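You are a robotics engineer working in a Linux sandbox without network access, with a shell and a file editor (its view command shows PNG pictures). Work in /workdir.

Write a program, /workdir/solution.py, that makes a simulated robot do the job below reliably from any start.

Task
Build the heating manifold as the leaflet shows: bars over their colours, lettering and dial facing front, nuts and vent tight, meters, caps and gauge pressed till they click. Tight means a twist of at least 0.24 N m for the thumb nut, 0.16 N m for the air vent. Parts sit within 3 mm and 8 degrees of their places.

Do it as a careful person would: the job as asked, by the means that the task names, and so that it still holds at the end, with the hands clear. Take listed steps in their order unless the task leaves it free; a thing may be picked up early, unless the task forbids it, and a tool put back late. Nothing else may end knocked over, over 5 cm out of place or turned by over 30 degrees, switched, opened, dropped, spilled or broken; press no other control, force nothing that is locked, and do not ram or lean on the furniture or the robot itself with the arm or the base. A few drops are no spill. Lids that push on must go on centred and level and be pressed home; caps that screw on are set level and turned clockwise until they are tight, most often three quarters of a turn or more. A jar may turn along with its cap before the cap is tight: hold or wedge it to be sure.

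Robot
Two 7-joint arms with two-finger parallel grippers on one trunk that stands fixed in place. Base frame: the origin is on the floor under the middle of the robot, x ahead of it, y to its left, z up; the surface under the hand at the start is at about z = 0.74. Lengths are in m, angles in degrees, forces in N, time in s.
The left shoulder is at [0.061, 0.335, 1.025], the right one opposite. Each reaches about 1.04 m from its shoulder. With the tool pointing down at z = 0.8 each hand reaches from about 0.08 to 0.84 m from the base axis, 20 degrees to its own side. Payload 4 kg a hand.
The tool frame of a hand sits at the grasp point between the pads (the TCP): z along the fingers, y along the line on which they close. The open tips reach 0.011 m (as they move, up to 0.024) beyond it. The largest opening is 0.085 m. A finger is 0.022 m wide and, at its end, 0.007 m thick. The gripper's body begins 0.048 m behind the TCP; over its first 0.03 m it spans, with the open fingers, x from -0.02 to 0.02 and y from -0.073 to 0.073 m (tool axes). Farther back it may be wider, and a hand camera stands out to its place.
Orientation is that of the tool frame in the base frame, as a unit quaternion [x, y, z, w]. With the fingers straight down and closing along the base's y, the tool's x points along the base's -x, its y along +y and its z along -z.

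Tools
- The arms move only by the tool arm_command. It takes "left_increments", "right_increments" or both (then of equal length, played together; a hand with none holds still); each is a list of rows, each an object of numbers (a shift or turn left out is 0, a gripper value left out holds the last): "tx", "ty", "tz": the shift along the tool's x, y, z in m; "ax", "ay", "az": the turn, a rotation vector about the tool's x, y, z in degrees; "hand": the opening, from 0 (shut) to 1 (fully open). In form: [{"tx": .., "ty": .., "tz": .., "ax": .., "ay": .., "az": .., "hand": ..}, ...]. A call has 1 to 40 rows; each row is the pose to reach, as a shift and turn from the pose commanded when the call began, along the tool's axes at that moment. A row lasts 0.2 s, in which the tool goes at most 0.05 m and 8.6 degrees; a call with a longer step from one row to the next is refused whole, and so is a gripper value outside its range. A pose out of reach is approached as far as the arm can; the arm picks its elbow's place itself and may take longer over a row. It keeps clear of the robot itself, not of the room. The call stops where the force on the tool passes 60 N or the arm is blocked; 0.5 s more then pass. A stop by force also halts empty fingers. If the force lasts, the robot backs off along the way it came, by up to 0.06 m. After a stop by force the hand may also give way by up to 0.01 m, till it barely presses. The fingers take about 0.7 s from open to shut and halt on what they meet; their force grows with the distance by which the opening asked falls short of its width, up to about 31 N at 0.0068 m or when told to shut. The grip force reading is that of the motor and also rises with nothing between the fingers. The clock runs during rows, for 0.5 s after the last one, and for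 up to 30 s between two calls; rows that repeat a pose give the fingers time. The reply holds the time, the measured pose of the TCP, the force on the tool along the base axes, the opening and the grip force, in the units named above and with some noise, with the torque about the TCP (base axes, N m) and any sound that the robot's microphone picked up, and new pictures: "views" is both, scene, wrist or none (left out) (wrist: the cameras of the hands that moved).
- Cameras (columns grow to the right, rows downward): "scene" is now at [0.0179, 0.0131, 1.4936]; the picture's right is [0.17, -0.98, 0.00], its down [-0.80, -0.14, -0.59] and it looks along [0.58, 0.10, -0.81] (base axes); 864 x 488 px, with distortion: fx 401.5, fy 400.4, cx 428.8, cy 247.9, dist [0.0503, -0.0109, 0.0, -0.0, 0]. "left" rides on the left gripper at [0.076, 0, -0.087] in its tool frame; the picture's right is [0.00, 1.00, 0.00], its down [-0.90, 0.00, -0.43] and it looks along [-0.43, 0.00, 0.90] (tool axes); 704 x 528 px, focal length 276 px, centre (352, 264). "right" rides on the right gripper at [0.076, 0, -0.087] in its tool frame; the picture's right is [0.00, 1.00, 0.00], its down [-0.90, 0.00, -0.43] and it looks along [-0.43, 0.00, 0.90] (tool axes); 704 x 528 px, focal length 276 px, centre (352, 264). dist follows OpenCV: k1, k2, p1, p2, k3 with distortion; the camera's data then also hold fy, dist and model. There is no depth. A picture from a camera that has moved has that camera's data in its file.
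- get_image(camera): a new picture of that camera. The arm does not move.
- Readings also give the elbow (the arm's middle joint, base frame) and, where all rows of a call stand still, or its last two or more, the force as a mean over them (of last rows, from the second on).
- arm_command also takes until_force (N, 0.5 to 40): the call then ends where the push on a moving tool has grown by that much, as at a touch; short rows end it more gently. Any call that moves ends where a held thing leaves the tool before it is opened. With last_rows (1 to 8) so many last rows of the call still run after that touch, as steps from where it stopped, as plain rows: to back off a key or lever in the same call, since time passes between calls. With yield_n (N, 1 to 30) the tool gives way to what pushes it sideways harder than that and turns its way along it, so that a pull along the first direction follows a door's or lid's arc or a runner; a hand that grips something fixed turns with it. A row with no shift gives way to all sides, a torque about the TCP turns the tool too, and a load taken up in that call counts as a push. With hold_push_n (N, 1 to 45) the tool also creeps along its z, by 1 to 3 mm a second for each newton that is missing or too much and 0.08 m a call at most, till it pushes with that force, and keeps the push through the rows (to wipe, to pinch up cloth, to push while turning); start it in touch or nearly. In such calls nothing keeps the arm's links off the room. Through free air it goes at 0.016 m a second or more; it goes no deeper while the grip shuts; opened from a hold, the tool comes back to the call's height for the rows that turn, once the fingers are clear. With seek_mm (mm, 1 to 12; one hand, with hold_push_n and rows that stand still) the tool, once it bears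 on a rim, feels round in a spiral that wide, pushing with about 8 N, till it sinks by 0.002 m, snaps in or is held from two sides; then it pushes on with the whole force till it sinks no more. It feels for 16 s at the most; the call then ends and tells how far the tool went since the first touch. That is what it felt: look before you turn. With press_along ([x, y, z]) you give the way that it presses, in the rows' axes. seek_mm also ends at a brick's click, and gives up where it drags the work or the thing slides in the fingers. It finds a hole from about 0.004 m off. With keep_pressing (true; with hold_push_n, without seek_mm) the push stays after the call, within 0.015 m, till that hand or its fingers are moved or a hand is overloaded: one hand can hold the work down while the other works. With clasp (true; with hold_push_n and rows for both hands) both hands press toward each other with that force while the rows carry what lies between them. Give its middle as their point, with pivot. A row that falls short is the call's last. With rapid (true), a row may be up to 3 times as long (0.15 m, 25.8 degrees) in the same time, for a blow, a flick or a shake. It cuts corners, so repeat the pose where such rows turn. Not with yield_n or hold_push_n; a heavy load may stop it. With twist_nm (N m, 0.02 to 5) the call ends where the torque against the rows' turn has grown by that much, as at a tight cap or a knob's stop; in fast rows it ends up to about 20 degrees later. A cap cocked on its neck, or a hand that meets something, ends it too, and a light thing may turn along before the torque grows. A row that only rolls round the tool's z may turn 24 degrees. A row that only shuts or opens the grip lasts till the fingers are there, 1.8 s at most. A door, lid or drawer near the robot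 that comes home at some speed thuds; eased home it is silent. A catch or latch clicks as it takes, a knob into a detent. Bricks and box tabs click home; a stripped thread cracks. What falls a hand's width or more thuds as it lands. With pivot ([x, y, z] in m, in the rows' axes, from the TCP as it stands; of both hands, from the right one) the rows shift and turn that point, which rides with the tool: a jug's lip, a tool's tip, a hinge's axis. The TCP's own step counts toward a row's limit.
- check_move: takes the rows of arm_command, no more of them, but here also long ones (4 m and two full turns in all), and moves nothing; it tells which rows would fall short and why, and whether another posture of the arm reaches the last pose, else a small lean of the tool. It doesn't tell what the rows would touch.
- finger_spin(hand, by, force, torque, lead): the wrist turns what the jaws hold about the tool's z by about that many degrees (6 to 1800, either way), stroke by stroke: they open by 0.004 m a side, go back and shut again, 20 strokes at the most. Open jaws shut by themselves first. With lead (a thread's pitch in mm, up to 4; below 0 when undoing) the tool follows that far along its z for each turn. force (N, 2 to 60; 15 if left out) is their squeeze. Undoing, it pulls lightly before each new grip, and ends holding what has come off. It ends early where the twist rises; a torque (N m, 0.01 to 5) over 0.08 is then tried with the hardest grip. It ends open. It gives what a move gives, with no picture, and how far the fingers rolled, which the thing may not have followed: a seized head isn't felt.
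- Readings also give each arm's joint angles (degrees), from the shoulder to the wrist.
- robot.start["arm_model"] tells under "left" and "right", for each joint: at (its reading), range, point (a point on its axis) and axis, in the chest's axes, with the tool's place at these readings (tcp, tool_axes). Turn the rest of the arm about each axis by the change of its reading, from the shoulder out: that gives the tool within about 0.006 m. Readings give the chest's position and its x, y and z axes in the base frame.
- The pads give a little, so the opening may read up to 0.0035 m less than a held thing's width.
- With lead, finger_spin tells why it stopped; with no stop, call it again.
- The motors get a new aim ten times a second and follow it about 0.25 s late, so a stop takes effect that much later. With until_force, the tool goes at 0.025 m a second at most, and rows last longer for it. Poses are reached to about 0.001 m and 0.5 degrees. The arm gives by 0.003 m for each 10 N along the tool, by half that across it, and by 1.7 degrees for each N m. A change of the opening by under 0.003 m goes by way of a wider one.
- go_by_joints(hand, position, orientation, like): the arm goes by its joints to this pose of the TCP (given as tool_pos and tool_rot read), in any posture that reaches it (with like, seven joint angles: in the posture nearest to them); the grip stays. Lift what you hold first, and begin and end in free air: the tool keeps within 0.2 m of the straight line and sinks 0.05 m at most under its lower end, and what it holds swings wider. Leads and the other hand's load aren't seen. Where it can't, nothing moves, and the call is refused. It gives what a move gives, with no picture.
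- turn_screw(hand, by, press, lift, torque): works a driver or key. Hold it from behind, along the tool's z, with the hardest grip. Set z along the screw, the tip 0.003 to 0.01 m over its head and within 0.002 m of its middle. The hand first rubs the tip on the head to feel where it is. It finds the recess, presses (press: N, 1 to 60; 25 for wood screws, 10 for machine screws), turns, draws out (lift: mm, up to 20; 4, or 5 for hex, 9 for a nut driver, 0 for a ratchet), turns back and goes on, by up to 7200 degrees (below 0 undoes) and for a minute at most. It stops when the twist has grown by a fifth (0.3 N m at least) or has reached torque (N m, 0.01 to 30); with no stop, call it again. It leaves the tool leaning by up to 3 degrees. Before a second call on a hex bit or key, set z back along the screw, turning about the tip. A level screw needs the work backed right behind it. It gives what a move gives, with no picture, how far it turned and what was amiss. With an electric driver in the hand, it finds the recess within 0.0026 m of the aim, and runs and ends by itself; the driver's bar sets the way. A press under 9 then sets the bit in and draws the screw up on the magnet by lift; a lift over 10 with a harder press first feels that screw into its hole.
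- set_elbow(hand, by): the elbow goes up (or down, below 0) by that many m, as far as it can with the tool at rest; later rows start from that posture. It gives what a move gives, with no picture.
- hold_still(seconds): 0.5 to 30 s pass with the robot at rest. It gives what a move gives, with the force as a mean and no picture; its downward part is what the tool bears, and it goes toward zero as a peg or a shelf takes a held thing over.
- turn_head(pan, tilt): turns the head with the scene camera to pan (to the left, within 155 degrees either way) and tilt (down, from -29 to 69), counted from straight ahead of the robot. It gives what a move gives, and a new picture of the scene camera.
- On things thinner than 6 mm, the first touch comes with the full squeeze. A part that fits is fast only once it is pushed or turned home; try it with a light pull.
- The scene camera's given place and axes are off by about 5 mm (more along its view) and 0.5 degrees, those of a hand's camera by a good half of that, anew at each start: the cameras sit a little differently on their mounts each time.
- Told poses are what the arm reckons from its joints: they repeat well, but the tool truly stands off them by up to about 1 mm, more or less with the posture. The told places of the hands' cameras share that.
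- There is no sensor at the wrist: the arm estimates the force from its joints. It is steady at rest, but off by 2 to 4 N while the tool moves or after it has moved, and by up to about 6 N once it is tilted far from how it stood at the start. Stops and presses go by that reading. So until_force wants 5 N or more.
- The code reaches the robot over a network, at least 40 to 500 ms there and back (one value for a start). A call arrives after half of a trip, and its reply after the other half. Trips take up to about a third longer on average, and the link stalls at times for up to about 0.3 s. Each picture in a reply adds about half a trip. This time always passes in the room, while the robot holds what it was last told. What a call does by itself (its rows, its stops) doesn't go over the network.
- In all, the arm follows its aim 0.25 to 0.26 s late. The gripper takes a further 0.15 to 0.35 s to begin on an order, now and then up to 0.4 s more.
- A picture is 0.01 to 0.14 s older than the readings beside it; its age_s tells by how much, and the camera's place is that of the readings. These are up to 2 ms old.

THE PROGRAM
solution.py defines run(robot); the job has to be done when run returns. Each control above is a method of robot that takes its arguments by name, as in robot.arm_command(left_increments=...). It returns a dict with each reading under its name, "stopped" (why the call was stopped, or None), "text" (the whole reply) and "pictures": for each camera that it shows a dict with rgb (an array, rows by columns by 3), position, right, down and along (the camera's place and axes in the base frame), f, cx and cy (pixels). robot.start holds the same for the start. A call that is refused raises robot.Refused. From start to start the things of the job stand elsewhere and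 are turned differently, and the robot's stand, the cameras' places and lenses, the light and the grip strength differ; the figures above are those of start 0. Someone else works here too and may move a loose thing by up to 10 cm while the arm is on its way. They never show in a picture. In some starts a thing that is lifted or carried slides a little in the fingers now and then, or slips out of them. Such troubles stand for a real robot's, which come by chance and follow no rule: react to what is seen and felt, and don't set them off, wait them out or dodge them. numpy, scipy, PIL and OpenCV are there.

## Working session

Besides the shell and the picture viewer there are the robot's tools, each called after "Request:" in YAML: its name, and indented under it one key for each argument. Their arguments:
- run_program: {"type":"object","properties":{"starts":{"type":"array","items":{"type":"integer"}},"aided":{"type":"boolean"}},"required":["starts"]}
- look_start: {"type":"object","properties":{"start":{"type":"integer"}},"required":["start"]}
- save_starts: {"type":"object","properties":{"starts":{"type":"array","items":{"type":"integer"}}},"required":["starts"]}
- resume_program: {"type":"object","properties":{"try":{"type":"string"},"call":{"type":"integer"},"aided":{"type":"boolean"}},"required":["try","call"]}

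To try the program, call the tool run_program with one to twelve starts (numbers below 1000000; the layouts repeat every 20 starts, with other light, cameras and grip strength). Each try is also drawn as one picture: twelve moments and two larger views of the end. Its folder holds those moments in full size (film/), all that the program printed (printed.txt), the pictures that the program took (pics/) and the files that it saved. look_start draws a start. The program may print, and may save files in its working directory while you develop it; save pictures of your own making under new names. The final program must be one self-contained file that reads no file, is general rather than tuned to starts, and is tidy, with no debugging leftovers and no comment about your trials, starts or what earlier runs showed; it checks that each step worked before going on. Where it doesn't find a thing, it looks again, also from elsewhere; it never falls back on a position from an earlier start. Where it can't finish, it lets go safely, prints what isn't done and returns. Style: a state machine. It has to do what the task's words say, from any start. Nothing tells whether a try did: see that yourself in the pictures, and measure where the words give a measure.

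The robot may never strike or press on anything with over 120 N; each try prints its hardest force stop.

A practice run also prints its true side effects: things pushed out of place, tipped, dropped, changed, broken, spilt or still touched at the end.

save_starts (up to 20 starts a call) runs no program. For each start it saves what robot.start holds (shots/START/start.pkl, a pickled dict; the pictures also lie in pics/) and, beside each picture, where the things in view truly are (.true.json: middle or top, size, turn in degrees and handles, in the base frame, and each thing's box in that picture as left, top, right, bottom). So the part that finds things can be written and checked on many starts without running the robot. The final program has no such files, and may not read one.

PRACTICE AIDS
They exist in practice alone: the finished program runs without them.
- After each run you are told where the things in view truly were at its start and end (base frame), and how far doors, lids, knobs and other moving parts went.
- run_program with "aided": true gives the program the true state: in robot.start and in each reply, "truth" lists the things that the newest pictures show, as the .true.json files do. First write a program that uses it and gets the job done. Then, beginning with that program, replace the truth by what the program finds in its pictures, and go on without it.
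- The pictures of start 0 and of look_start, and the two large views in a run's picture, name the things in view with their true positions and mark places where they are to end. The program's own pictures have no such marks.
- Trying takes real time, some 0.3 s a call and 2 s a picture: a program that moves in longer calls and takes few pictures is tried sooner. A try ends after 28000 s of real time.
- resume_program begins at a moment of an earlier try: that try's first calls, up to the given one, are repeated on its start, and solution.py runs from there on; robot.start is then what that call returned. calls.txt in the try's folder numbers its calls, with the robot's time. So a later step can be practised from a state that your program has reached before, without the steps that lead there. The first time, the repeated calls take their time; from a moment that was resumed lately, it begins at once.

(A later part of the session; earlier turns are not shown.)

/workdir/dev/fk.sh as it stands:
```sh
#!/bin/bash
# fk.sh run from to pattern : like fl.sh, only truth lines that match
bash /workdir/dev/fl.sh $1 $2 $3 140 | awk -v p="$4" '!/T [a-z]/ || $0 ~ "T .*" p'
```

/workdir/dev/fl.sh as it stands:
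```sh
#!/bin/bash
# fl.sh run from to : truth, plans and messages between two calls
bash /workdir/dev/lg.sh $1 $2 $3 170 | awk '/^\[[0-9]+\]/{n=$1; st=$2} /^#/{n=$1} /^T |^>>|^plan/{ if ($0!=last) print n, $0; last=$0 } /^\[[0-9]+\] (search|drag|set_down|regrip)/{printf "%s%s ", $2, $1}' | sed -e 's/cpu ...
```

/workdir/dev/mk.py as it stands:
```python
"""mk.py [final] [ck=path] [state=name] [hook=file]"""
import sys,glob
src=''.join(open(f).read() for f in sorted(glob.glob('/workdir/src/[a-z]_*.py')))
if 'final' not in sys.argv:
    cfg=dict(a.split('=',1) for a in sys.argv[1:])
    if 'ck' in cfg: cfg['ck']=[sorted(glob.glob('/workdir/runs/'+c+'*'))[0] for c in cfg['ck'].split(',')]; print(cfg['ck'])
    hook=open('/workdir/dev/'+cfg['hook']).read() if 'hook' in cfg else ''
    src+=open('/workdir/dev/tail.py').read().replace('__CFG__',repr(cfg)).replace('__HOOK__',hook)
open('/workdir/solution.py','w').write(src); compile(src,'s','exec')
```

```bash
cd /workdir; python3 dev/mk.py final; grep -c "HOOK drop" runs/036_*/log.txt | tr '\n' ' '; grep -l Traceback runs/036_*/log.txt; grep -H "rack seems" runs/036_*/log.txt runs/035_*/log.txt; cat > /tmp/ep.sh <<'E'
#!/bin/bash
# ep.sh run "job" : from its hook drop to its skip
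f=/workdir/runs/$1/log.txt
a=$(awk -v p="HOOK drop $2|$2: stopped.*left the tool" '/^ +#[0-9]+/{n=substr($1,2)} $0~p{print n; exit}' $f); b=$(awk -v p="HOOK skip $2" '/^ +#[0-9]+/{n=substr($1,2)} $0~p{print n; exit}' $f)
echo "== $1 $a $b"; bash /workdir/dev/fk.sh $1 $a $b "$3" | cut -c1-${4:-130}
E
bash /tmp/ep.sh 036_start420 "thumb nut 2" nut; bash /tmp/ep.sh 036_start12 "collar 1" collar; bash /tmp/ep.sh 036_start19 "meter 3" meter; bash /tmp/ep.sh 036_start17 "thumb nut 2" nut
```

```text
runs/036_start12/log.txt:7 runs/036_start13/log.txt:9 runs/036_start14/log.txt:4 runs/036_start15/log.txt:5 runs/036_start16/log.txt:5 runs/036_start17/log.txt:6 runs/036_start18/log.txt:7 runs/036_start19/log.txt:8 runs/036_start420/log.txt:6 runs/036_start421/log.txt:8 runs/036_start422/log.txt:4 runs/036_start423/log.txt:4 == 036_start420 114 229
#114 >> HOOK drop thumb nut 2 [506,258,849]
#114 >> thumb nut 2: slip
search[117] #120 >> hunt 130 thumb nut s0.57  on its side [541,63,775] 10
#126 >> hunt 30 thumb nut s0.52  on its side [547,53,762] 3
[126] plan right thumb nut on its side [542,52,746,3,2] 183 lean -12 RELAY thumb nut on its side[430,30,740,90,0] 
#131 plan right thumb nut on its side [544,53,746,3,2] 183 lean -12 RELAY thumb nut on its side[430,30,740,90,0] 
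#135 >> thumb nut 2: the fingers are 0 mm apart,and not on the part
[135] >> thumb nut 2: the thumb nut on its side is not where it was
search[139] #143 >> hunt 130 thumb nut s0.38  askew [655,-55,837] 23
#153 >> hunt 30 thumb nut s0.45  on its side [641,-64,845] 6
[153] plan right thumb nut on its side [641,-62,829,-86,6] 183 lean -3 RELAY thumb nut on its side[430,30,740,-60,0] 
#156 plan right thumb nut on its side [643,-63,829,-85,6] 185 lean -3 RELAY thumb nut on its side[430,30,740,-60,0] 
#160 >> thumb nut 2: the fingers are 0 mm apart,and not on the part
[160] >> thumb nut 2: the thumb nut on its side is not where it was
search[164] #168 >> hunt 130 thumb nut s0.49  on its side [688,65,771] 7
#177 >> hunt 30 thumb nut s0.27  on its side [694,44,757] 10
search[177] #182 >> hunt 130 thumb nut s0.30  on its side [601,-28,764] 16
search[182] #188 >> hunt 130 thumb nut s0.13  upside down [621,-69,830] 4
search[188] #192 >> hunt 130 thumb nut s0.41  on its side [576,-57,840] 21
#202 >> hunt 30 thumb nut s0.42  on its side [573,-77,827] 20
[202] plan right thumb nut on its side [574,-79,811,-86,20] 248 lean 6 RELAY thumb nut on its side[430,30,740,-90,0] 
#205 >> thumb nut 2: the thumb nut on its side is not where it was
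#205 plan right thumb nut on its side [574,-79,811,-86,20] 248 lean 6 RELAY thumb nut on its side[430,30,740,-90,0] 
search[205] #209 >> hunt 130 thumb nut s0.26  [623,-66,828] 2
search[209] #214 >> hunt 130 thumb nut s0.29  on its side [641,-15,759] 3
search[214] #219 >> hunt 130 thumb nut s0.42  on its side [574,-73,830] 30
#229 >> hunt 30 thumb nut s0.35  on its side [581,-76,827] 15
== 036_start12 439 541
#439 >> HOOK drop collar 1 [640,-107,927]
#439 >> collar 1: slip
[439] T red lock collar [165,-119,63,9,90]
search[442] #446 >> hunt 130 collar s0.47  on its side [644,-125,829] 3
#453 >> hunt 30 collar s0.37  on its side [639,-128,824] 7
search[453] #459 >> hunt 130 collar s0.00
search[459] search[463] #470 >> hunt 130 collar s0.41  on its side [635,-76,843] 9
#476 >> hunt 30 collar s0.42  on its side [634,-77,825] 8
[476] plan right collar on its side [630,-78,808,6,7] 95 lean 5 RELAY collar on its side[360,-80,740,-150,0] 
#483 >> collar 1: the collar on its side is not where it was
#483 plan right collar on its side [630,-78,808,6,7] 95 lean 5 RELAY collar on its side[360,-80,740,-150,0] 
search[483] #488 >> hunt 130 collar s0.43  on its side [640,-126,844] 5
#495 >> hunt 30 collar s0.32  [637,-102,823] 11
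search[495] #500 >> hunt 130 collar s0.49  on its side [635,-76,838] 6
#507 >> hunt 30 collar s0.43  on its side [638,-78,825] 17
[507] plan left collar on its side [631,-80,809,7,17] 98 lean 0 RELAY collar on its side[360,80,740,120,0] 
#513 >> collar 1: the collar on its side is not where it was
#513 plan left collar on its side [631,-80,809,7,17] 98 lean 0 RELAY collar on its side[360,80,740,120,0] 
search[513] #518 >> hunt 130 collar s0.43  on its side [640,-88,829] 6
#525 >> hunt 30 collar s0.34  [636,-62,824] 3
search[525] #530 >> hunt 130 collar s0.32  on its side [635,-73,836] 8
search[530] #535 >> hunt 130 collar s0.47  on its side [631,-40,829] 9
#541 >> hunt 30 collar s0.38  on its side [637,-38,826] 9
== 036_start19 630 794
#630 >> HOOK drop meter 3 [499,-165,896]
#630 >> meter 3: slip
search[633] #637 >> hunt 130 meter s0.39  [507,-130,769] 45
#644 >> hunt 30 meter s0.68  on its side [508,-137,764] 3
[644] plan left meter on its side [511,-144,752,111,2] 66 lean 0 RELAY meter on its side[350,120,740,-180,0] 
#650 >> meter 3: the meter on its side is not where it was
#650 plan left meter on its side [511,-144,752,111,2] 66 lean 0 RELAY meter on its side[350,120,740,-180,0] 
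search[650] #655 >> hunt 130 meter s0.72  on its side [508,-136,760] 4
#662 >> hunt 30 meter s0.63  on its side [508,-137,763] 1
[662] plan left meter on its side [511,-144,751,111,1] 67 lean 0 RELAY meter on its side[350,120,740,-180,0] 
#667 >> meter 3: the meter on its side is not where it was
#667 plan left meter on its side [511,-144,751,111,1] 67 lean 0 RELAY meter on its side[350,120,740,-180,0] 
search[667] #672 >> hunt 130 meter s0.60  on its side [508,-137,765] 3
#680 >> hunt 30 meter s0.66  on its side [508,-137,763] 2
[680] plan left meter on its side [511,-144,751,111,2] 67 lean 0 RELAY meter on its side[350,120,740,-180,0] 
#686 >> meter 3: the meter on its side is not where it was
#686 plan left meter on its side [511,-144,751,111,2] 67 lean 0 RELAY meter on its side[350,120,740,-180,0] 
search[686] #692 >> hunt 130 meter s0.44  on its side [506,-133,764] 25
#698 >> hunt 30 meter s0.63  on its side [508,-137,764] 2
[698] plan left meter on its side [511,-144,753,111,1] 66 lean 0 RELAY meter on its side[350,120,740,-180,0] 
#704 >> meter 3: the meter on its side is not where it was
#704 plan left meter on its side [511,-144,753,111,1] 66 lean 0 RELAY meter on its side[350,120,740,-180,0] 
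search[704] #709 >> hunt 130 meter s0.59  on its side [508,-137,763] 3
#716 >> hunt 30 meter s0.65  on its side [508,-136,763] 1
[716] plan left meter on its side [511,-143,752,111,0] 66 lean 0 RELAY meter on its side[440,120,740,-180,0] 
#722 >> meter 3: the meter on its side is not where it was
#722 plan left meter on its side [511,-143,752,111,0] 66 lean 0 RELAY meter on its side[440,120,740,-180,0] 
search[722] #728 >> hunt 130 meter s0.60  on its side [508,-137,764] 2
#734 >> hunt 30 meter s0.60  on its side [509,-137,765] 1
[734] plan left meter on its side [511,-144,753,111,1] 66 lean 0 RELAY meter on its side[350,120,740,-180,0] 
#740 >> meter 3: the meter on its side is not where it was
#740 plan left meter on its side [511,-144,753,111,1] 66 lean 0 RELAY meter on its side[350,120,740,-180,0] 
search[740] #745 >> hunt 130 meter s0.46  on its side [507,-133,764] 24
#752 >> hunt 30 meter s0.66  on its side [508,-137,763] 2
[752] plan left meter on its side [511,-144,752,111,1] 66 lean 0 RELAY meter on its side[350,120,740,-180,0] 
#758 >> meter 3: the meter on its side is not where it was
#758 plan left meter on its side [511,-144,752,111,1] 66 lean 0 RELAY meter on its side[350,120,740,-180,0] 
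search[758] #763 >> hunt 130 meter s0.61  on its side [509,-137,763] 3
#771 >> hunt 30 meter s0.60  on its side [508,-137,766] 1
[771] plan left meter on its side [511,-144,754,110,1] 66 lean 0 RELAY meter on its side[440,120,740,-180,0] 
#777 >> meter 3: the meter on its side is not where it was
#777 plan left meter on its side [511,-144,754,110,1] 66 lean 0 RELAY meter on its side[440,120,740,-180,0] 
search[777] #782 >> hunt 130 meter s0.65  on its side [508,-136,761] 4
#789 >> hunt 30 meter s0.55  on its side [508,-137,762] 2
[789] plan left meter on its side [511,-144,750,111,2] 67 lean 0 RELAY meter on its side[350,120,740,-180,0] 
#794 >> meter 3: the meter on its side is not where it was
#794 plan left meter on its side [511,-144,750,111,2] 67 lean 0 RELAY meter on its side[350,120,740,-180,0] 
== 036_start17 216 365
#216 >> HOOK drop thumb nut 2 [556,72,866]
#216 >> thumb nut 2: slip
search[219] #226 >> hunt 130 thumb nut s0.44  on its side [605,120,780] 7
#237 >> hunt 30 thumb nut s0.66  on its side [598,123,767] 9
[237] plan left thumb nut on its side [602,125,752,-155,9] 175 lean -12 RELAY thumb nut on its side[350,130,740,-180,0] 
#241 >> thumb nut 2: the thumb nut on its side is not where it was
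#241 plan left thumb nut on its side [602,125,752,-155,9] 175 lean -12 RELAY thumb nut on its side[350,130,740,-180,0] 
search[241] #245 >> hunt 130 thumb nut s0.47  on its side [625,178,839] 23
#253 >> hunt 30 thumb nut s0.34  on its side [649,151,764] 14
search[253] #259 >> hunt 130 thumb nut s0.35  on its side [562,52,765] 16
#266 >> hunt 30 thumb nut s0.23  on its side [566,23,783] 15
search[266] #272 >> hunt 130 thumb nut s0.37  on its side [606,-43,839] 21
#283 >> hunt 30 thumb nut s0.32  on its side [594,-48,824] 12
search[283] #289 >> hunt 130 thumb nut s0.45  on its side [660,-8,753] 7
#298 >> hunt 30 thumb nut s0.25  on its side [662,-33,750] 3
search[298] #305 >> hunt 130 thumb nut s0.42  on its side [587,-48,834] 10
#315 >> hunt 30 thumb nut s0.30  on its side [586,-47,832] 11
search[315] #321 >> hunt 130 thumb nut s0.38  on its side [533,200,826] 17
#327 >> hunt 30 thumb nut s0.31  on its side [554,195,839] 15
search[327] #333 >> hunt 130 thumb nut s0.48  on its side [655,175,752] 4
#339 >> hunt 30 thumb nut s0.32  on its side [658,151,752] 1
search[339] #346 >> hunt 130 thumb nut s0.61  on its side [507,71,754] 34
#353 >> hunt 30 thumb nut s0.52  on its side [511,69,765] 15
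[353] plan left thumb nut on its side [504,68,750,-0,14] 180 lean -5 RELAY thumb nut on its side[350,-80,740,-120,0] 
#357 plan left thumb nut on its side [504,69,750,0,14] 180 lean -5 RELAY thumb nut on its side[350,-80,740,-120,0] 
#361 >> thumb nut 2: the fingers are 0 mm apart,and not on the part
[361] >> thumb nut 2: the thumb nut on its side is not where it was
```

```bash
cd /workdir; ls; ls src dev; wc -l src/*; diff -rq src src_v6
```

```text
dev
pics
runs
shots
solution.py
src
src_v1
src_v2
src_v3
src_v4
src_v5
src_v6
start0
dev:
a.png
b.png
ba.py
c.png
cal0.pkl
cal1.pkl
cal_0.pkl
cal_1.pkl
cal_10.pkl
cal_12.pkl
cal_14.pkl
cal_16.pkl
cal_19.pkl
cal_2.pkl
cal_3.pkl
cal_4.pkl
cal_5.pkl
cal_7.pkl
crop.py
ds.pk
ds.py
ds2.pk
ds2.py
ends.py
ev.sh
evs.sh
fk.sh
fl.sh
geo.py
h1.py
h_drop.py
h_mix.py
klib.py
lg.sh
lib.py
m0.png
m1.png
m2.png
m3.png
m4.png
meas.py
mk.py
mlib.py
mont.py
pv.py
slides.py
sub.py
sv.py
t1.py
t10.py
t11.py
t12.py
t13.py
t14.py
t15.py
t16.py
t17.py
t18.py
t19.py
t2.py
t20.py
t21.py
t22.py
t23.py
t24.py
t25.py
t26.py
t27.py
t28.py
t29.py
t3.py
t32.py
t35.py
t36.py
t37.py
t39.py
t4.py
t41.py
t5.py
t6.py
t7.py
t8.py
t9.py
tab.py
tail.py
tl.sh
twists.py
vis0.py
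why.py

src:
a_geom.py
b_parts.py
c_vision.py
d_bench.py
e_arm.py
f_plan.py
g_machine.py
   191 src/a_geom.py
   259 src/b_parts.py
   313 src/c_vision.py
   288 src/d_bench.py
   212 src/e_arm.py
   266 src/f_plan.py
   597 src/g_machine.py
  2126 total
```

```bash
cd /workdir; cat src/g_machine*
```

```text
# ----------------------------------------------------------------------------
# The state machine. Each state is a method that returns the next one.
# ----------------------------------------------------------------------------

MOST_TRIES = 20          # setbacks and extra moves in one job
PITCH = 1.25             # of the threads


class Builder:
    def __init__(self, robot):
        self.robot = robot
        self.arms = [Arm(robot, side) for side in ("left", "right")]
        self.bench, self.jobs = Bench(), leaflet_jobs()
        self.arm, self.job, self.plan = self.arms[0], None, None
        self.calibrated = False
        self.held = None        # the pose of the carried part in the tool's frame
        self.inside = False     # the fingers are at a part
        self.spots = None       # where a search has yet to look
        self.clues = []         # where it begins
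        self.suspect = None     # what it may have found
        self.failed = []        # arms and tool poses at which this job has met a setback
        self.tries = 0

    def run(self, state):
        """Go from state to state. Whatever goes wrong leads to recovery, and in the end to a safe stop."""
        while state != self.finish:
            try:
                state = state()
            except Exception as setback:
                print(f"{self.job.name if self.job else 'survey'}: {setback}")
                self.tries += 1
                state = self.recover if self.tries < MOST_TRIES + 3 else self.finish
        self.finish()

    # -- getting to know the bench

    def survey(self):
        """Find the leaflet and the bracket with the head camera."""
        for arm in self.arms:
            self.park(arm)
        for pan, tilt in ((0, 52), (15, 45), (-15, 58)):
            picture = self.arm.call("turn_head", pan=pan, tilt=tilt)["pictures"]["scene"]
            view = View(picture, camera_place(picture), [(gripper_shape(FULL_OPENING), arm.tool) for arm in self.arms])
            sights, spots = [(view, view.clear())], dots(range(200, 1000, 6), range(-750, 750, 6), [BENCH_Z])
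            for bracket in candidates(sights, BRACKET, turns(BRACKET, 5), spots, 0.65):
                for leaflet in candidates(sights, LEAFLET, [pose()], spots[spots[:, 0] > bracket[0, 3] + 80], 0.6):
                    seeds = [leaflet @ pose(0, y) for y in range(-200, 201, 25)]
                    self.bench.leaflet = best_fit([view], LEAFLET.shape, seeds, (10, 20), 16)[0]
                    self.bench.bracket.place = bracket
                    return self.calibrate
        raise Setback("the bracket or the leaflet is not in sight")

    def calibrate(self):
        """Look round with each hand, and learn from the bracket just where its camera sits."""
        bench, overviews, all_views = self.bench, [], []
        for arm in self.arms[::-1]:
            self.use(arm)
            tools = [bench.leaflet @ tool_pose(x, arm.sign * 320, 300, 180, lean)
                     for x, lean in ((-400, 0), (-150, -8))]
            middle = bench.bracket.place[:3, 3]
            for winding, lean, aside in ((180, -20, 20), (110, 20, 0), (50, 0, 0), (260, 15, 0)):
                tools.append(tool_pose(*middle, heading(middle - arm.shoulder) + winding, lean) @ pose(aside, 0, -185))
            views = [self.picture(tool) for tool in tools]
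            nearby = candidates([(view, view.clear()) for view in views[2:]], BRACKET,
                                [bench.bracket.place @ pose(yaw=yaw) for yaw in np.arange(-6, 6.1, 1.5)],
                                dots(range(-42, 43, 3), range(-42, 43, 3), [0]), 0.6)
            if not nearby:
                raise Setback("the bracket is not where it was seen")
            terms = [(view, lambda x, view=view: inv(view.place @ pose(*x[:6])) @ nearby[0] @ pose(*x[6:]))
                     for view in views]
            x, quality = align(BRACKET.shape, terms, (3, 3, 4, 0.15, 0.15, 0.15, 10, 10, 3, 2), 20)
            if quality < 0.5:
                raise Setback(f"the {arm.side} camera could not be set true")
            bench.bracket.place = raised(nearby[0] @ pose(*x[6:]), -x[8])
            arm.mount = arm.mount @ pose(*x[:6])
            arm.datum[2] += x[8]
            arm.read(arm.reply)
            for view in views:
                view.place = raised(view.place @ pose(*x[:6]), -x[8])
            overviews.append(views[1])
            all_views = views[2:] + all_views + views[:2]
        leaflets = candidates([(view, view.clear()) for view in overviews], LEAFLET, [bench.leaflet],
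                              dots(range(-36, 37, 2), range(-20, 21, 2), [0]), 0.6)
        if leaflets:
            bench.leaflet = fit(overviews, LEAFLET.shape, leaflets[0], (5, 5), 5)[0]
        bench.find_missing(overviews)
        for view in all_views:
            bench.notice(view)
        self.calibrated = True
        return self.choose

    def search(self):
        """Look at the next spot for what is lacking."""
        bench, views = self.bench, []
        spot, winding = self.spots.pop(0)
        for view in self.views_around(spot, BENCH_Z + 160, (winding, winding - 100)):
            views.append(view)
            bench.find_missing([view])
            bench.check_rack(view, self.lacking())
            bench.notice(view)
            if not self.lacking() & bench.astray:
                return self.choose
        if bench.bracket not in bench.missing:
            finds = [bench.find_perched(views, part, spot, 130, [self.seat_place()] * (part is self.job.kind))
                     for part in self.lacking() & bench.astray]
            score, self.suspect = max(finds, key=lambda find: find[0])
            if score > 0.33:
                return self.examine
        return self.choose

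    def examine(self):
        """Look closely and from all sides at what may be a fallen part."""
        bench, part, spot = self.bench, self.suspect.kind.part, self.suspect.middle()
        views = []
        for view in self.views_around(spot, spot[2] + max(80, part.shape.radius), (80, 180, 280)):
            views.append(view)
            bench.notice(view)
        if part in self.lacking():
            score, thing = bench.find_perched(views, part, spot, 30, [self.suspect.upright_frame()])
            if score > (0.41 if self.tries < MOST_TRIES / 2 else 0.33):
                for view in views:
                    thing = thing.right_way_round(view, [thing])
                bench.things.append(thing.perched())
            else:
                bench.mirages.append((part, spot))
        return self.choose

    # -- one part after the other

    def choose(self):
        """Decide what comes next."""
        bench = self.bench
        self.job, self.plan = next((job for job in self.jobs if not job.done), None), None
        if not self.job or self.tries >= MOST_TRIES:
            return self.finish
        if not self.calibrated:
            return self.survey
        if not bench.missing and not self.lacking():
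            self.spots, self.clues = None, []
        elif self.spots is None:
            self.spots = self.search_spots()
        if self.spots:
            return self.search
        bench.missing = [thing for thing in bench.missing if apart(thing.place, NOWHERE) < 1]
        if self.job.thing:
            return self.inspect
        taken = [job.thing for job in self.jobs]
        things = [thing for thing in bench.located() if thing.kind.part is self.job.kind and thing not in taken]
        things.sort(key=lambda thing: (not thing.kind.righting and thing.holder is not thing,
                                       apart(thing.place, self.seat_place())))
        in_the_way = [other for other in bench.loose() for thing in things
                      if norm(other.middle() - thing.middle()) < other.kind.shape.radius + 45]
        for thing in things + in_the_way:
            self.plan = self.plan_move(thing, self.arms)
            if self.plan:
                return self.approach
        self.tries += MOST_TRIES // 2
        self.spots, bench.mirages = self.search_spots(), []
        bench.astray.add(self.job.kind)
        raise Setback(f"no {self.job.kind.name} " + ("can be taken hold of" if things else "is in sight"))

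    def approach(self):
        """Go over the part and see just where it is."""
        bench, plan, thing = self.bench, self.plan, self.plan.thing
        self.use(plan.arm)
        for extra in (0, 50):
            view = self.picture(raised(self.hover(plan), extra))
            shown = [other for other in ([] if thing.holder else bench.notice(view))
                     if other.kind.part is thing.kind.part and norm(other.middle() - thing.middle()) < 15]
            if shown:
                thing = shown[0]
                break
            if thing not in bench.things:
                return self.miss(thing)
            place = bench.match(view, thing, (3, 3, 0))
            if place is not None:
                thing.place = place
                break
        else:
            return self.miss(thing)
        if thing.kind.part is GAUGE and GAUGE in bench.astray:
            self.look_at_dial(thing)
        self.plan = self.plan_move(thing, [self.arm])
        if not self.plan:
            raise Setback(f"the {thing.kind.name} is out of this hand's reach")
        return self.grasp if self.plan.grip.width else self.drag

    def drag(self):
        """Draw a part away from what hems it in."""
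        arm, plan = self.arm, self.plan
        tool = plan.tool()
        self.travel(self.hover(plan))
        arm.grip(0)
        self.inside = True
        expect_free(arm.line(raised(tool, 8), 10))
        arm.line(raised(tool, -8), 2.5, until_force=6)
        arm.line(plan.goal @ inv(plan.thing.place) @ arm.tool, 3, hold_push_n=7)
        plan.thing.place, self.failed = plan.goal, []
        self.tries += 1
        self.withdraw()
        return self.choose

    def grasp(self):
        arm, bench, plan = self.arm, self.bench, self.plan
        self.enter(15)
        held = squeezed(inv(arm.tool) @ plan.thing.place, plan.grip)
        if plan.rough:
            bench.astray.add(plan.thing.kind.part)
            top = carry(plan.thing.place, plan.thing.kind.shape.corners)[:, 2].max()
            arm.line(bench.way_out(plan.thing, top, 7) @ raised(arm.tool, 1), 4, until_force=10)
            expect_free(arm.line(raised(arm.tool, 15), 4, until_force=14))
        self.held = held
        bench.things.remove(plan.thing)
        expect_free(arm.line(raised(arm.tool, 22), 8))
        if plan.thing.holder is bench.rack:
            expect_free(arm.line(raised(arm.tool, 15), 8, views="wrist"))
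            part = plan.thing.kind.shape, arm.tool @ held
            if bench.track(arm.view(), bench.rack, 4, [part]) is None and len(self.failed) < 2:
                self.failed.append((arm, plan.tool()))
                raise Setback("the rack seems to have come up with it")
        self.tries += bool(plan.result)
        return self.set_down if plan.result else self.carry

    def carry(self):
        """Bring the part over its seat, and see how it and the manifold lie."""
        job, plan = self.job, self.plan
        for extra, reach in ((22, 4), (50, 10)):
            view = self.picture(raised(plan.goal @ inv(self.held), job.entry + extra))
            self.follow_slide(view)
            change = self.bench.track(view, self.base(), reach, [(job.kind.shape, self.arm.tool @ self.held)])
            if change is not None:
                plan.goal = change @ plan.goal
                return self.seat
        self.miss_manifold()
        raise Setback("the manifold is not where it was")

    def seat(self):
        arm, job, plan = self.arm, self.job, self.plan
        if not self.lower(job.entry, job.short) and not (self.tries % 3 and "two sides" in str(arm.reply["stopped"])):
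            expect_free(arm.line(raised(arm.tool, job.entry), 8))
            self.tries += 1
            if self.tries % 3:
                return self.carry
            self.bench.astray.add(job.kind)
            self.miss_manifold()
            raise Setback("it does not go on")
        self.held = None
        self.set_on(Thing(job.kind, plan.goal))
        return self.press if job.clicks else self.release

    def press(self):
        """Push the part home, harder at each further try."""
        if not self.arm.clicked:
            self.arm.line(raised(self.arm.tool, -9), 1.5, until_force=min(18 + 8 * self.tries, 38))
        return self.release

    def tighten(self):
        """Run the part down with a light grip; then turn it with the hardest, past the point where the fingers slip."""
        job, swing, grip = self.job, self.plan.swing, self.plan.grip
        height = max(0.0, (job.thing.place - self.seat_place())[2, 3])
        strokes = int(np.ceil((height + 0.3) / PITCH * 180 / swing))
        job.turning, idle = True, [0.0]
        for _ in range(strokes):
            self.turn(swing, grip.opening)
            idle.append(self.turn(-swing, grip.width - 3.5, height / strokes))
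        swing = min(swing, 45)
        for _ in range(5):
            self.turn(swing, grip.opening)
            twists = sorted(self.turn(yaw, 0) for yaw in np.linspace(swing, -swing, 9)[1:])
            if np.mean(twists[-4:]) - np.median(idle) >= job.twist:
                job.fast = True
                return self.release
        raise Setback("it does not get tight")

    def release(self):
        self.withdraw()
        self.job.fast |= self.job.clicks and self.arm.clicked
        return self.inspect

    def inspect(self):
        """Look at the part on its seat. Where a doubt remains, or it isn't fast yet, the fingers go back to it."""
        job, bench = self.job, self.bench
        seen = None
        for view in self.views_of(job.thing):
            place = bench.match(view, job.thing, (2, 2, 3), (0, 7, 13))
            if place is not None:
                seen = place
                if apart(place, job.thing.place) < 2.6 and abs(place - job.thing.place)[2, 3] < 3.5:
                    job.sure = True
                    break
        else:
            if seen is not None and job.turning:
                job.thing.place, job.fast = seen, job.fast and self.tries > 2
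                self.tries += 1
            elif seen is not None and not (job.fast and job.clicks) and self.tries < 6:
                job.thing.place, job.thing = seen, None
                raise Setback("it does not sit as it should")
        if not job.fast or not job.sure:
            return self.regrip if self.tries < MOST_TRIES else self.finish
        job.done, self.tries, self.failed = True, 0, []
        return self.choose

    def regrip(self):
        """Take hold of the part where it sits: to screw it down, to try it with a light pull or just to feel it."""
        job = self.job
        planner = Planner(self.bench, self.arms, job.thing, self.failed)
        self.plan = planner.to_turn() if job.twist else planner.in_place()
        if not self.plan:
            raise Setback("no hand can get at it")
        job.thing.place = self.plan.goal
        self.use(self.plan.arm)
        arm = self.arm
        place = self.bench.match(self.picture(self.hover(self.plan)), job.thing, (2, 2, 0))
        if place is not None:
            job.thing.place = place
        try:
            self.enter(0)
        except Setback:
            if place is None:
                self.miss(job.thing)
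                job.thing = None
            raise
        job.sure, arm.clicked = True, False
        if job.twist and not job.fast:
            return self.tighten
        if job.clicks and not job.fast:
            self.tries += 1
            job.fast = bool(arm.line(raised(arm.tool, 4), 0.8, until_force=6)["stopped"])
            return self.release if job.fast else self.press
        return self.release

    def set_down(self):
        """Stand the part on the bench, or put it back where it came from."""
        plan = self.plan
        entry = 13 if plan.result.holder else 5
        self.follow_slide(self.picture(raised(plan.goal @ inv(self.held), entry + 20)))
        self.lower(entry, beyond=2.0 if plan.result.holder else 0.3)
        self.held = None
        self.bench.things.append(plan.result)
        self.withdraw()
        return self.choose

    # -- when a step has gone wrong, and the end

    def recover(self):
        """Get the hand free, with the part put back if it still has it."""
        arm, plan, job = self.arm, self.plan, self.job
        if self.held is not None:
            arm.grip(0)
            if self.holds():
                self.failed.append((arm, plan.goal @ plan.grip.place))
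                plan.goal, plan.result = plan.thing.place, plan.thing
                return self.set_down
            held, self.held = self.held, None
            self.bench.astray.add(plan.thing.kind.part)
            if not plan.result and alike(arm.tool @ held, plan.goal, job.entry + 8, 30):
                self.set_on(Thing(job.kind, plan.goal))
                self.clues += [arm.tool[:3, 3], plan.thing.place[:3, 3]]
            else:
                self.clues += list(np.linspace(arm.tool[:3, 3], plan.thing.place[:3, 3], 3))
            self.spots, self.inside = None, False
        elif plan:
            self.failed.append((arm, plan.tool()))
            if self.inside and (plan.rough or plan.thing.holder is plan.thing):
                if len(self.failed) > 2 or arm.width < 3 and plan.grip.width:
                    self.bench.mirages.append((plan.thing.kind.part, plan.thing.middle()))
                self.miss(plan.thing)
        self.withdraw()
        return self.choose

    def finish(self):
        """Let go, move the hands clear and tell what isn't done."""
        try:
            if self.held is not None:
                self.arm.line(raised(self.arm.tool, BENCH_Z - self.arm.tool[2, 3]), 5, until_force=6)
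                self.held = None
            if self.inside:
                self.withdraw()
            for arm in self.arms:
                self.park(arm)
        except Setback as setback:
            print(f"The hands could not be parked: {setback}")
        undone = [job.name for job in self.jobs if not job.done]
        print("Not done: " + ", ".join(undone) if undone else "The manifold is built.")

    # -- bookkeeping

    def base(self):
        """What carries the present job's part."""
        return self.job.base.thing if self.job.base else self.bench.bracket

    def seat_place(self):
        return self.base().place @ self.job.seat

    def plan_move(self, thing, arms):
        job, planner = self.job, Planner(self.bench, arms, thing, self.failed)
        if thing.kind.part is not job.kind:
            return planner.aside()
        return planner.next_move(raised(self.seat_place(), job.thread), job.entry)

    def set_on(self, thing):
        job = self.job
        job.thing, job.fast, job.turning, job.sure = thing, not job.clicks and not job.twist, False, False
        thing.holder = self.bench.bracket
        self.bench.things.append(thing)

    def lacking(self):
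        """The kinds of which fewer parts are known than the leaflet calls for."""
        wanted, known = [job.kind for job in self.jobs], [thing.kind.part for thing in self.bench.things]
        return {kind for kind in wanted if known.count(kind) < wanted.count(kind)}

    def miss(self, thing):
        """Note that a part is not where it was."""
        bench = self.bench
        print(f"{self.job.name}: the {thing.kind.name} is not where it was")
        if thing.holder and thing.holder.kind is STAND and thing.kind not in bench.astray:
            bench.missing.append(thing.holder)
        elif thing in bench.things:
            bench.things.remove(thing)
            bench.missing += [bench.rack] * (thing.holder is bench.rack)
        bench.astray.add(thing.kind.part)
        self.tries += 1
        self.clues.insert(0, thing.place[:3, 3])
        self.spots = None
        return self.choose

    def miss_manifold(self):
        self.bench.missing.append(self.bench.bracket)
        self.clues, self.spots = [self.bench.bracket.place[:3, 3]], None

    def search_spots(self):
        """Places to look at, each with the hand's winding: the clues, then the whole bench from two sides."""
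        bench = self.bench
        area = list(carry(bench.leaflet, dots((-400, -240, -100), (-500, -260, 0, 240, 460), [0])))
        if self.clues:
            area += list(carry(bench.bracket.place, dots((-60, 60), [0], [0])))
        area.sort(key=lambda spot: norm(spot - (self.clues or [self.arm.tool[:3, 3]])[0]))
        return [(spot, 180) for spot in self.clues + area] + [(spot, 280) for spot in area]

    # -- motions

    def use(self, arm):
        for other in self.arms:
            if other is not arm or arm.twisted():
                self.park(other)
        self.arm = arm

    def park(self, arm):
        """Let an arm wait high at its own side."""
        if not arm.parked:
            self.arm, self.inside = arm, False
            self.travel(self.bench.waiting_pose(arm.sign))
            arm.raise_elbow()
            if arm.twisted():
                arm.untwist()
            arm.parked = True

    def travel(self, target, **options):
        """Move the working arm clear of everything on the bench; a part is carried low, with room to swing."""
        arm, bench, loaded = self.arm, self.bench, self.held is not None
        load = gripper_shape(FULL_OPENING).skin
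        if loaded:
            skin = self.plan.thing.kind.shape.skin
            load = np.vstack([carry(pose(pitch=swing) @ self.held, skin) for swing in (-7, 7)])
        body = np.vstack([gripper_shape(round(arm.width)).skin, load])
        relief = cv2.dilate(bench.relief(), cv2.getStructuringElement(cv2.MORPH_ELLIPSE, (7, 7)))
        unknown = 145 if bench.missing else 38 if self.spots or not loaded else 0
        relief = np.maximum(relief, BENCH_Z + unknown)

        def clearance(tool):
            points = carry(tool, body)
            return tool[2, 3] + (lookup(relief, points) - points[:, 2]).max() + 12

        depth = bench.leaflet[0, 3] - 20 - (0.7 * self.plan.thing.kind.shape.radius if loaded else 0)
        arm.travel(target, clearance, None if loaded else BENCH_Z + 140, depth, **options)

    def picture(self, target):
        self.travel(target, views="wrist")
        return self.arm.view()

    def views_around(self, spot, height, windings):
        """Pictures of a spot by the nearer hand, one for each winding."""
        self.use(self.arms[0 if spot[1] > 0 else 1])
        x, y = max(spot[0], 380), spot[1]
        outward = np.array([x, y]) - self.arm.shoulder[:2]
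        for winding in windings:
            yield self.picture(tool_pose(x, y, height, heading(outward) + winding, -15 * (norm(outward) > 420)))

    def look_at_dial(self, thing):
        """Tell from the side which way a gauge that has been astray faces."""
        tools = [tool_pose(*thing.middle() + [0, 0, 70], yaw_of(thing.place) + side, 10) for side in (90, -90)]
        view = self.picture(min(tools, key=lambda tool: abs(self.arm.winding(tool) - 180)))
        seen = thing.right_way_round(view, [thing])
        thing.kind, thing.place = seen.kind, seen.place

    def views_of(self, thing):
        """Pictures of a part on the manifold: the last one taken, if any, then two from other sides."""
        if self.arm.side in self.arm.reply.get("pictures", {}):
            yield self.arm.view()
        self.use(self.arms[0 if thing.place[1, 3] > 0 else 1])
        for winding in (110, 250):
            yaw = heading(thing.place[:3, 3] - self.arm.shoulder) + winding
            view = self.picture(tool_pose(*thing.place[:3, 3] + [0, 0, 90], yaw))
            if self.bench.track(view, self.base(), 10) is None:
                self.miss_manifold()
                raise Setback("the manifold is not where it was")
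            yield view

    @staticmethod
    def hover(plan):
        return plan.tool() @ pose(z=-reach_in(plan.thing.kind, plan.grip) - 20)

    def enter(self, rise):
        """Put the fingers round the part and close them, in a pose from which the hand can still rise."""
        arm, plan = self.arm, self.plan
        thing, grip = plan.thing, plan.grip
        higher = raised(plan.tool(), rise)
        tool = raised(arm.within_reach(higher, (higher @ grip.pinch())[:3, 3])[0], -rise)
        if apart(arm.tool, self.hover(plan)) > 15 or not alike(arm.tool, self.hover(plan), 80, 12):
            self.travel(self.hover(plan))
        arm.grip(grip.opening)
        self.inside = True
        expect_free(arm.line(tool @ pose(z=-reach_in(thing.kind, grip)), 20))
        arm.line(tool, 5, until_force=12)
        if not alike(arm.tool, tool, 3.5, 5):
            raise Setback("the fingers met something")
        arm.grip(0)
        self.check_hold()

    def holds(self):
        plan, width = self.plan, self.plan.grip.width
        return abs(self.arm.width - width) < (max(width - 6, 4) if plan.rough else 4 + abs(plan.askew) / 3)

    def check_hold(self):
        if not self.holds():
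            raise Setback(f"the fingers are {self.arm.width:.0f} mm apart, and not on the part")

    def follow_slide(self, view):
        """See how far the part has slid in the fingers."""
        self.check_hold()
        pinch = self.plan.grip.pinch()
        shape = self.plan.thing.kind.shape.moved(inv(pinch) @ self.held)
        start = self.arm.tool @ pinch
        spread = (2, 0.4, 2, 0, 2.5)
        seeds = [raised(start, -drop) for drop in (0, 5, 10, 15)] + [start @ pose(x) for x in (-6, 6)]
        fits = [fit([view], shape, seed, spread, 4) for seed in seeds]
        place, quality = max(fits, key=lambda result: result[1] + 0.08 * (result is fits[0]))
        if place is not fits[0][0]:
            place, quality = fit([view], shape, place, spread, 4)
        slide = inv(start) @ place
        if quality > 0.4 and (abs(slide[0, 3]) > 1.6 or abs(slide[2, 3]) > 2 or tilt_of(slide) > 3.5):
            self.held = pinch @ slide @ inv(pinch) @ self.held

    def lower(self, entry, short=4.5, beyond=2.0):
        """Let the part down to its goal, feeling for the way in if it meets a rim; tells whether it got there."""
        arm, goal = self.arm, self.plan.goal
        arm.clicked = False
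        above, below = raised(goal, entry + 3), raised(goal, -beyond)
        expect_free(arm.line(above @ inv(self.held), 10, above[:3, 3]))
        arm.line(below @ inv(self.held), 2.5, goal[:3, 3], until_force=8)
        self.check_hold()
        if not arm.clicked and (arm.tool @ self.held - goal)[2, 3] > short and entry > 5:
            down = (-arm.tool[2, :3]).tolist()
            arm.follow([arm.tool] * 5, hold_push_n=12, seek_mm=4, press_along=down, views="wrist")
            self.follow_slide(arm.view())
        return arm.clicked or (arm.tool @ self.held - goal)[2, 3] < short + 1

    def turn(self, yaw, opening, sink=0.0):
        """Set the fingers, swing the hand round the part's axis to this yaw and tell the twist that it meets there.

        The motion is taken from where the hand stands: a part that bends it aside must not be steered against.
        """
        arm, grip, thing = self.arm, self.plan.grip, self.job.thing
        here = wrap(yaw_of(inv(thing.place) @ arm.tool @ inv(grip.place)))
        tools = [thing.place @ pose(z=-share * sink, yaw=here + share * (yaw - here)) @ grip.place
                 for share in np.linspace(0, 1, int(abs(yaw - here) / (8 if opening else 4)) + 2)]
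        tools = [arm.within_reach(tool, (tool @ grip.pinch())[:3, 3])[0] for tool in tools]
        expect_free(arm.follow([arm.tool @ inv(tools[0]) @ tool for tool in tools], opening))
        thing.place = raised(thing.place, -sink)
        if opening < grip.width:
            self.check_hold()
        return arm.reply[arm.side + "_ft_torque"][2]

    def withdraw(self):
        """Let go, back out along the fingers, rise clear of everything and open wide for a picture."""
        arm, plan = self.arm, self.plan
        if self.inside:
            arm.grip(max(plan.grip.opening, arm.width))
            arm.line(arm.tool @ pose(z=-reach_in(plan.thing.kind, plan.grip)), 8)
            self.inside = False
        self.travel(raised(arm.tool, 15))
        arm.grip(FULL_OPENING, views="wrist")


def run(robot):
    builder = Builder(robot)
    builder.run(builder.choose)
```

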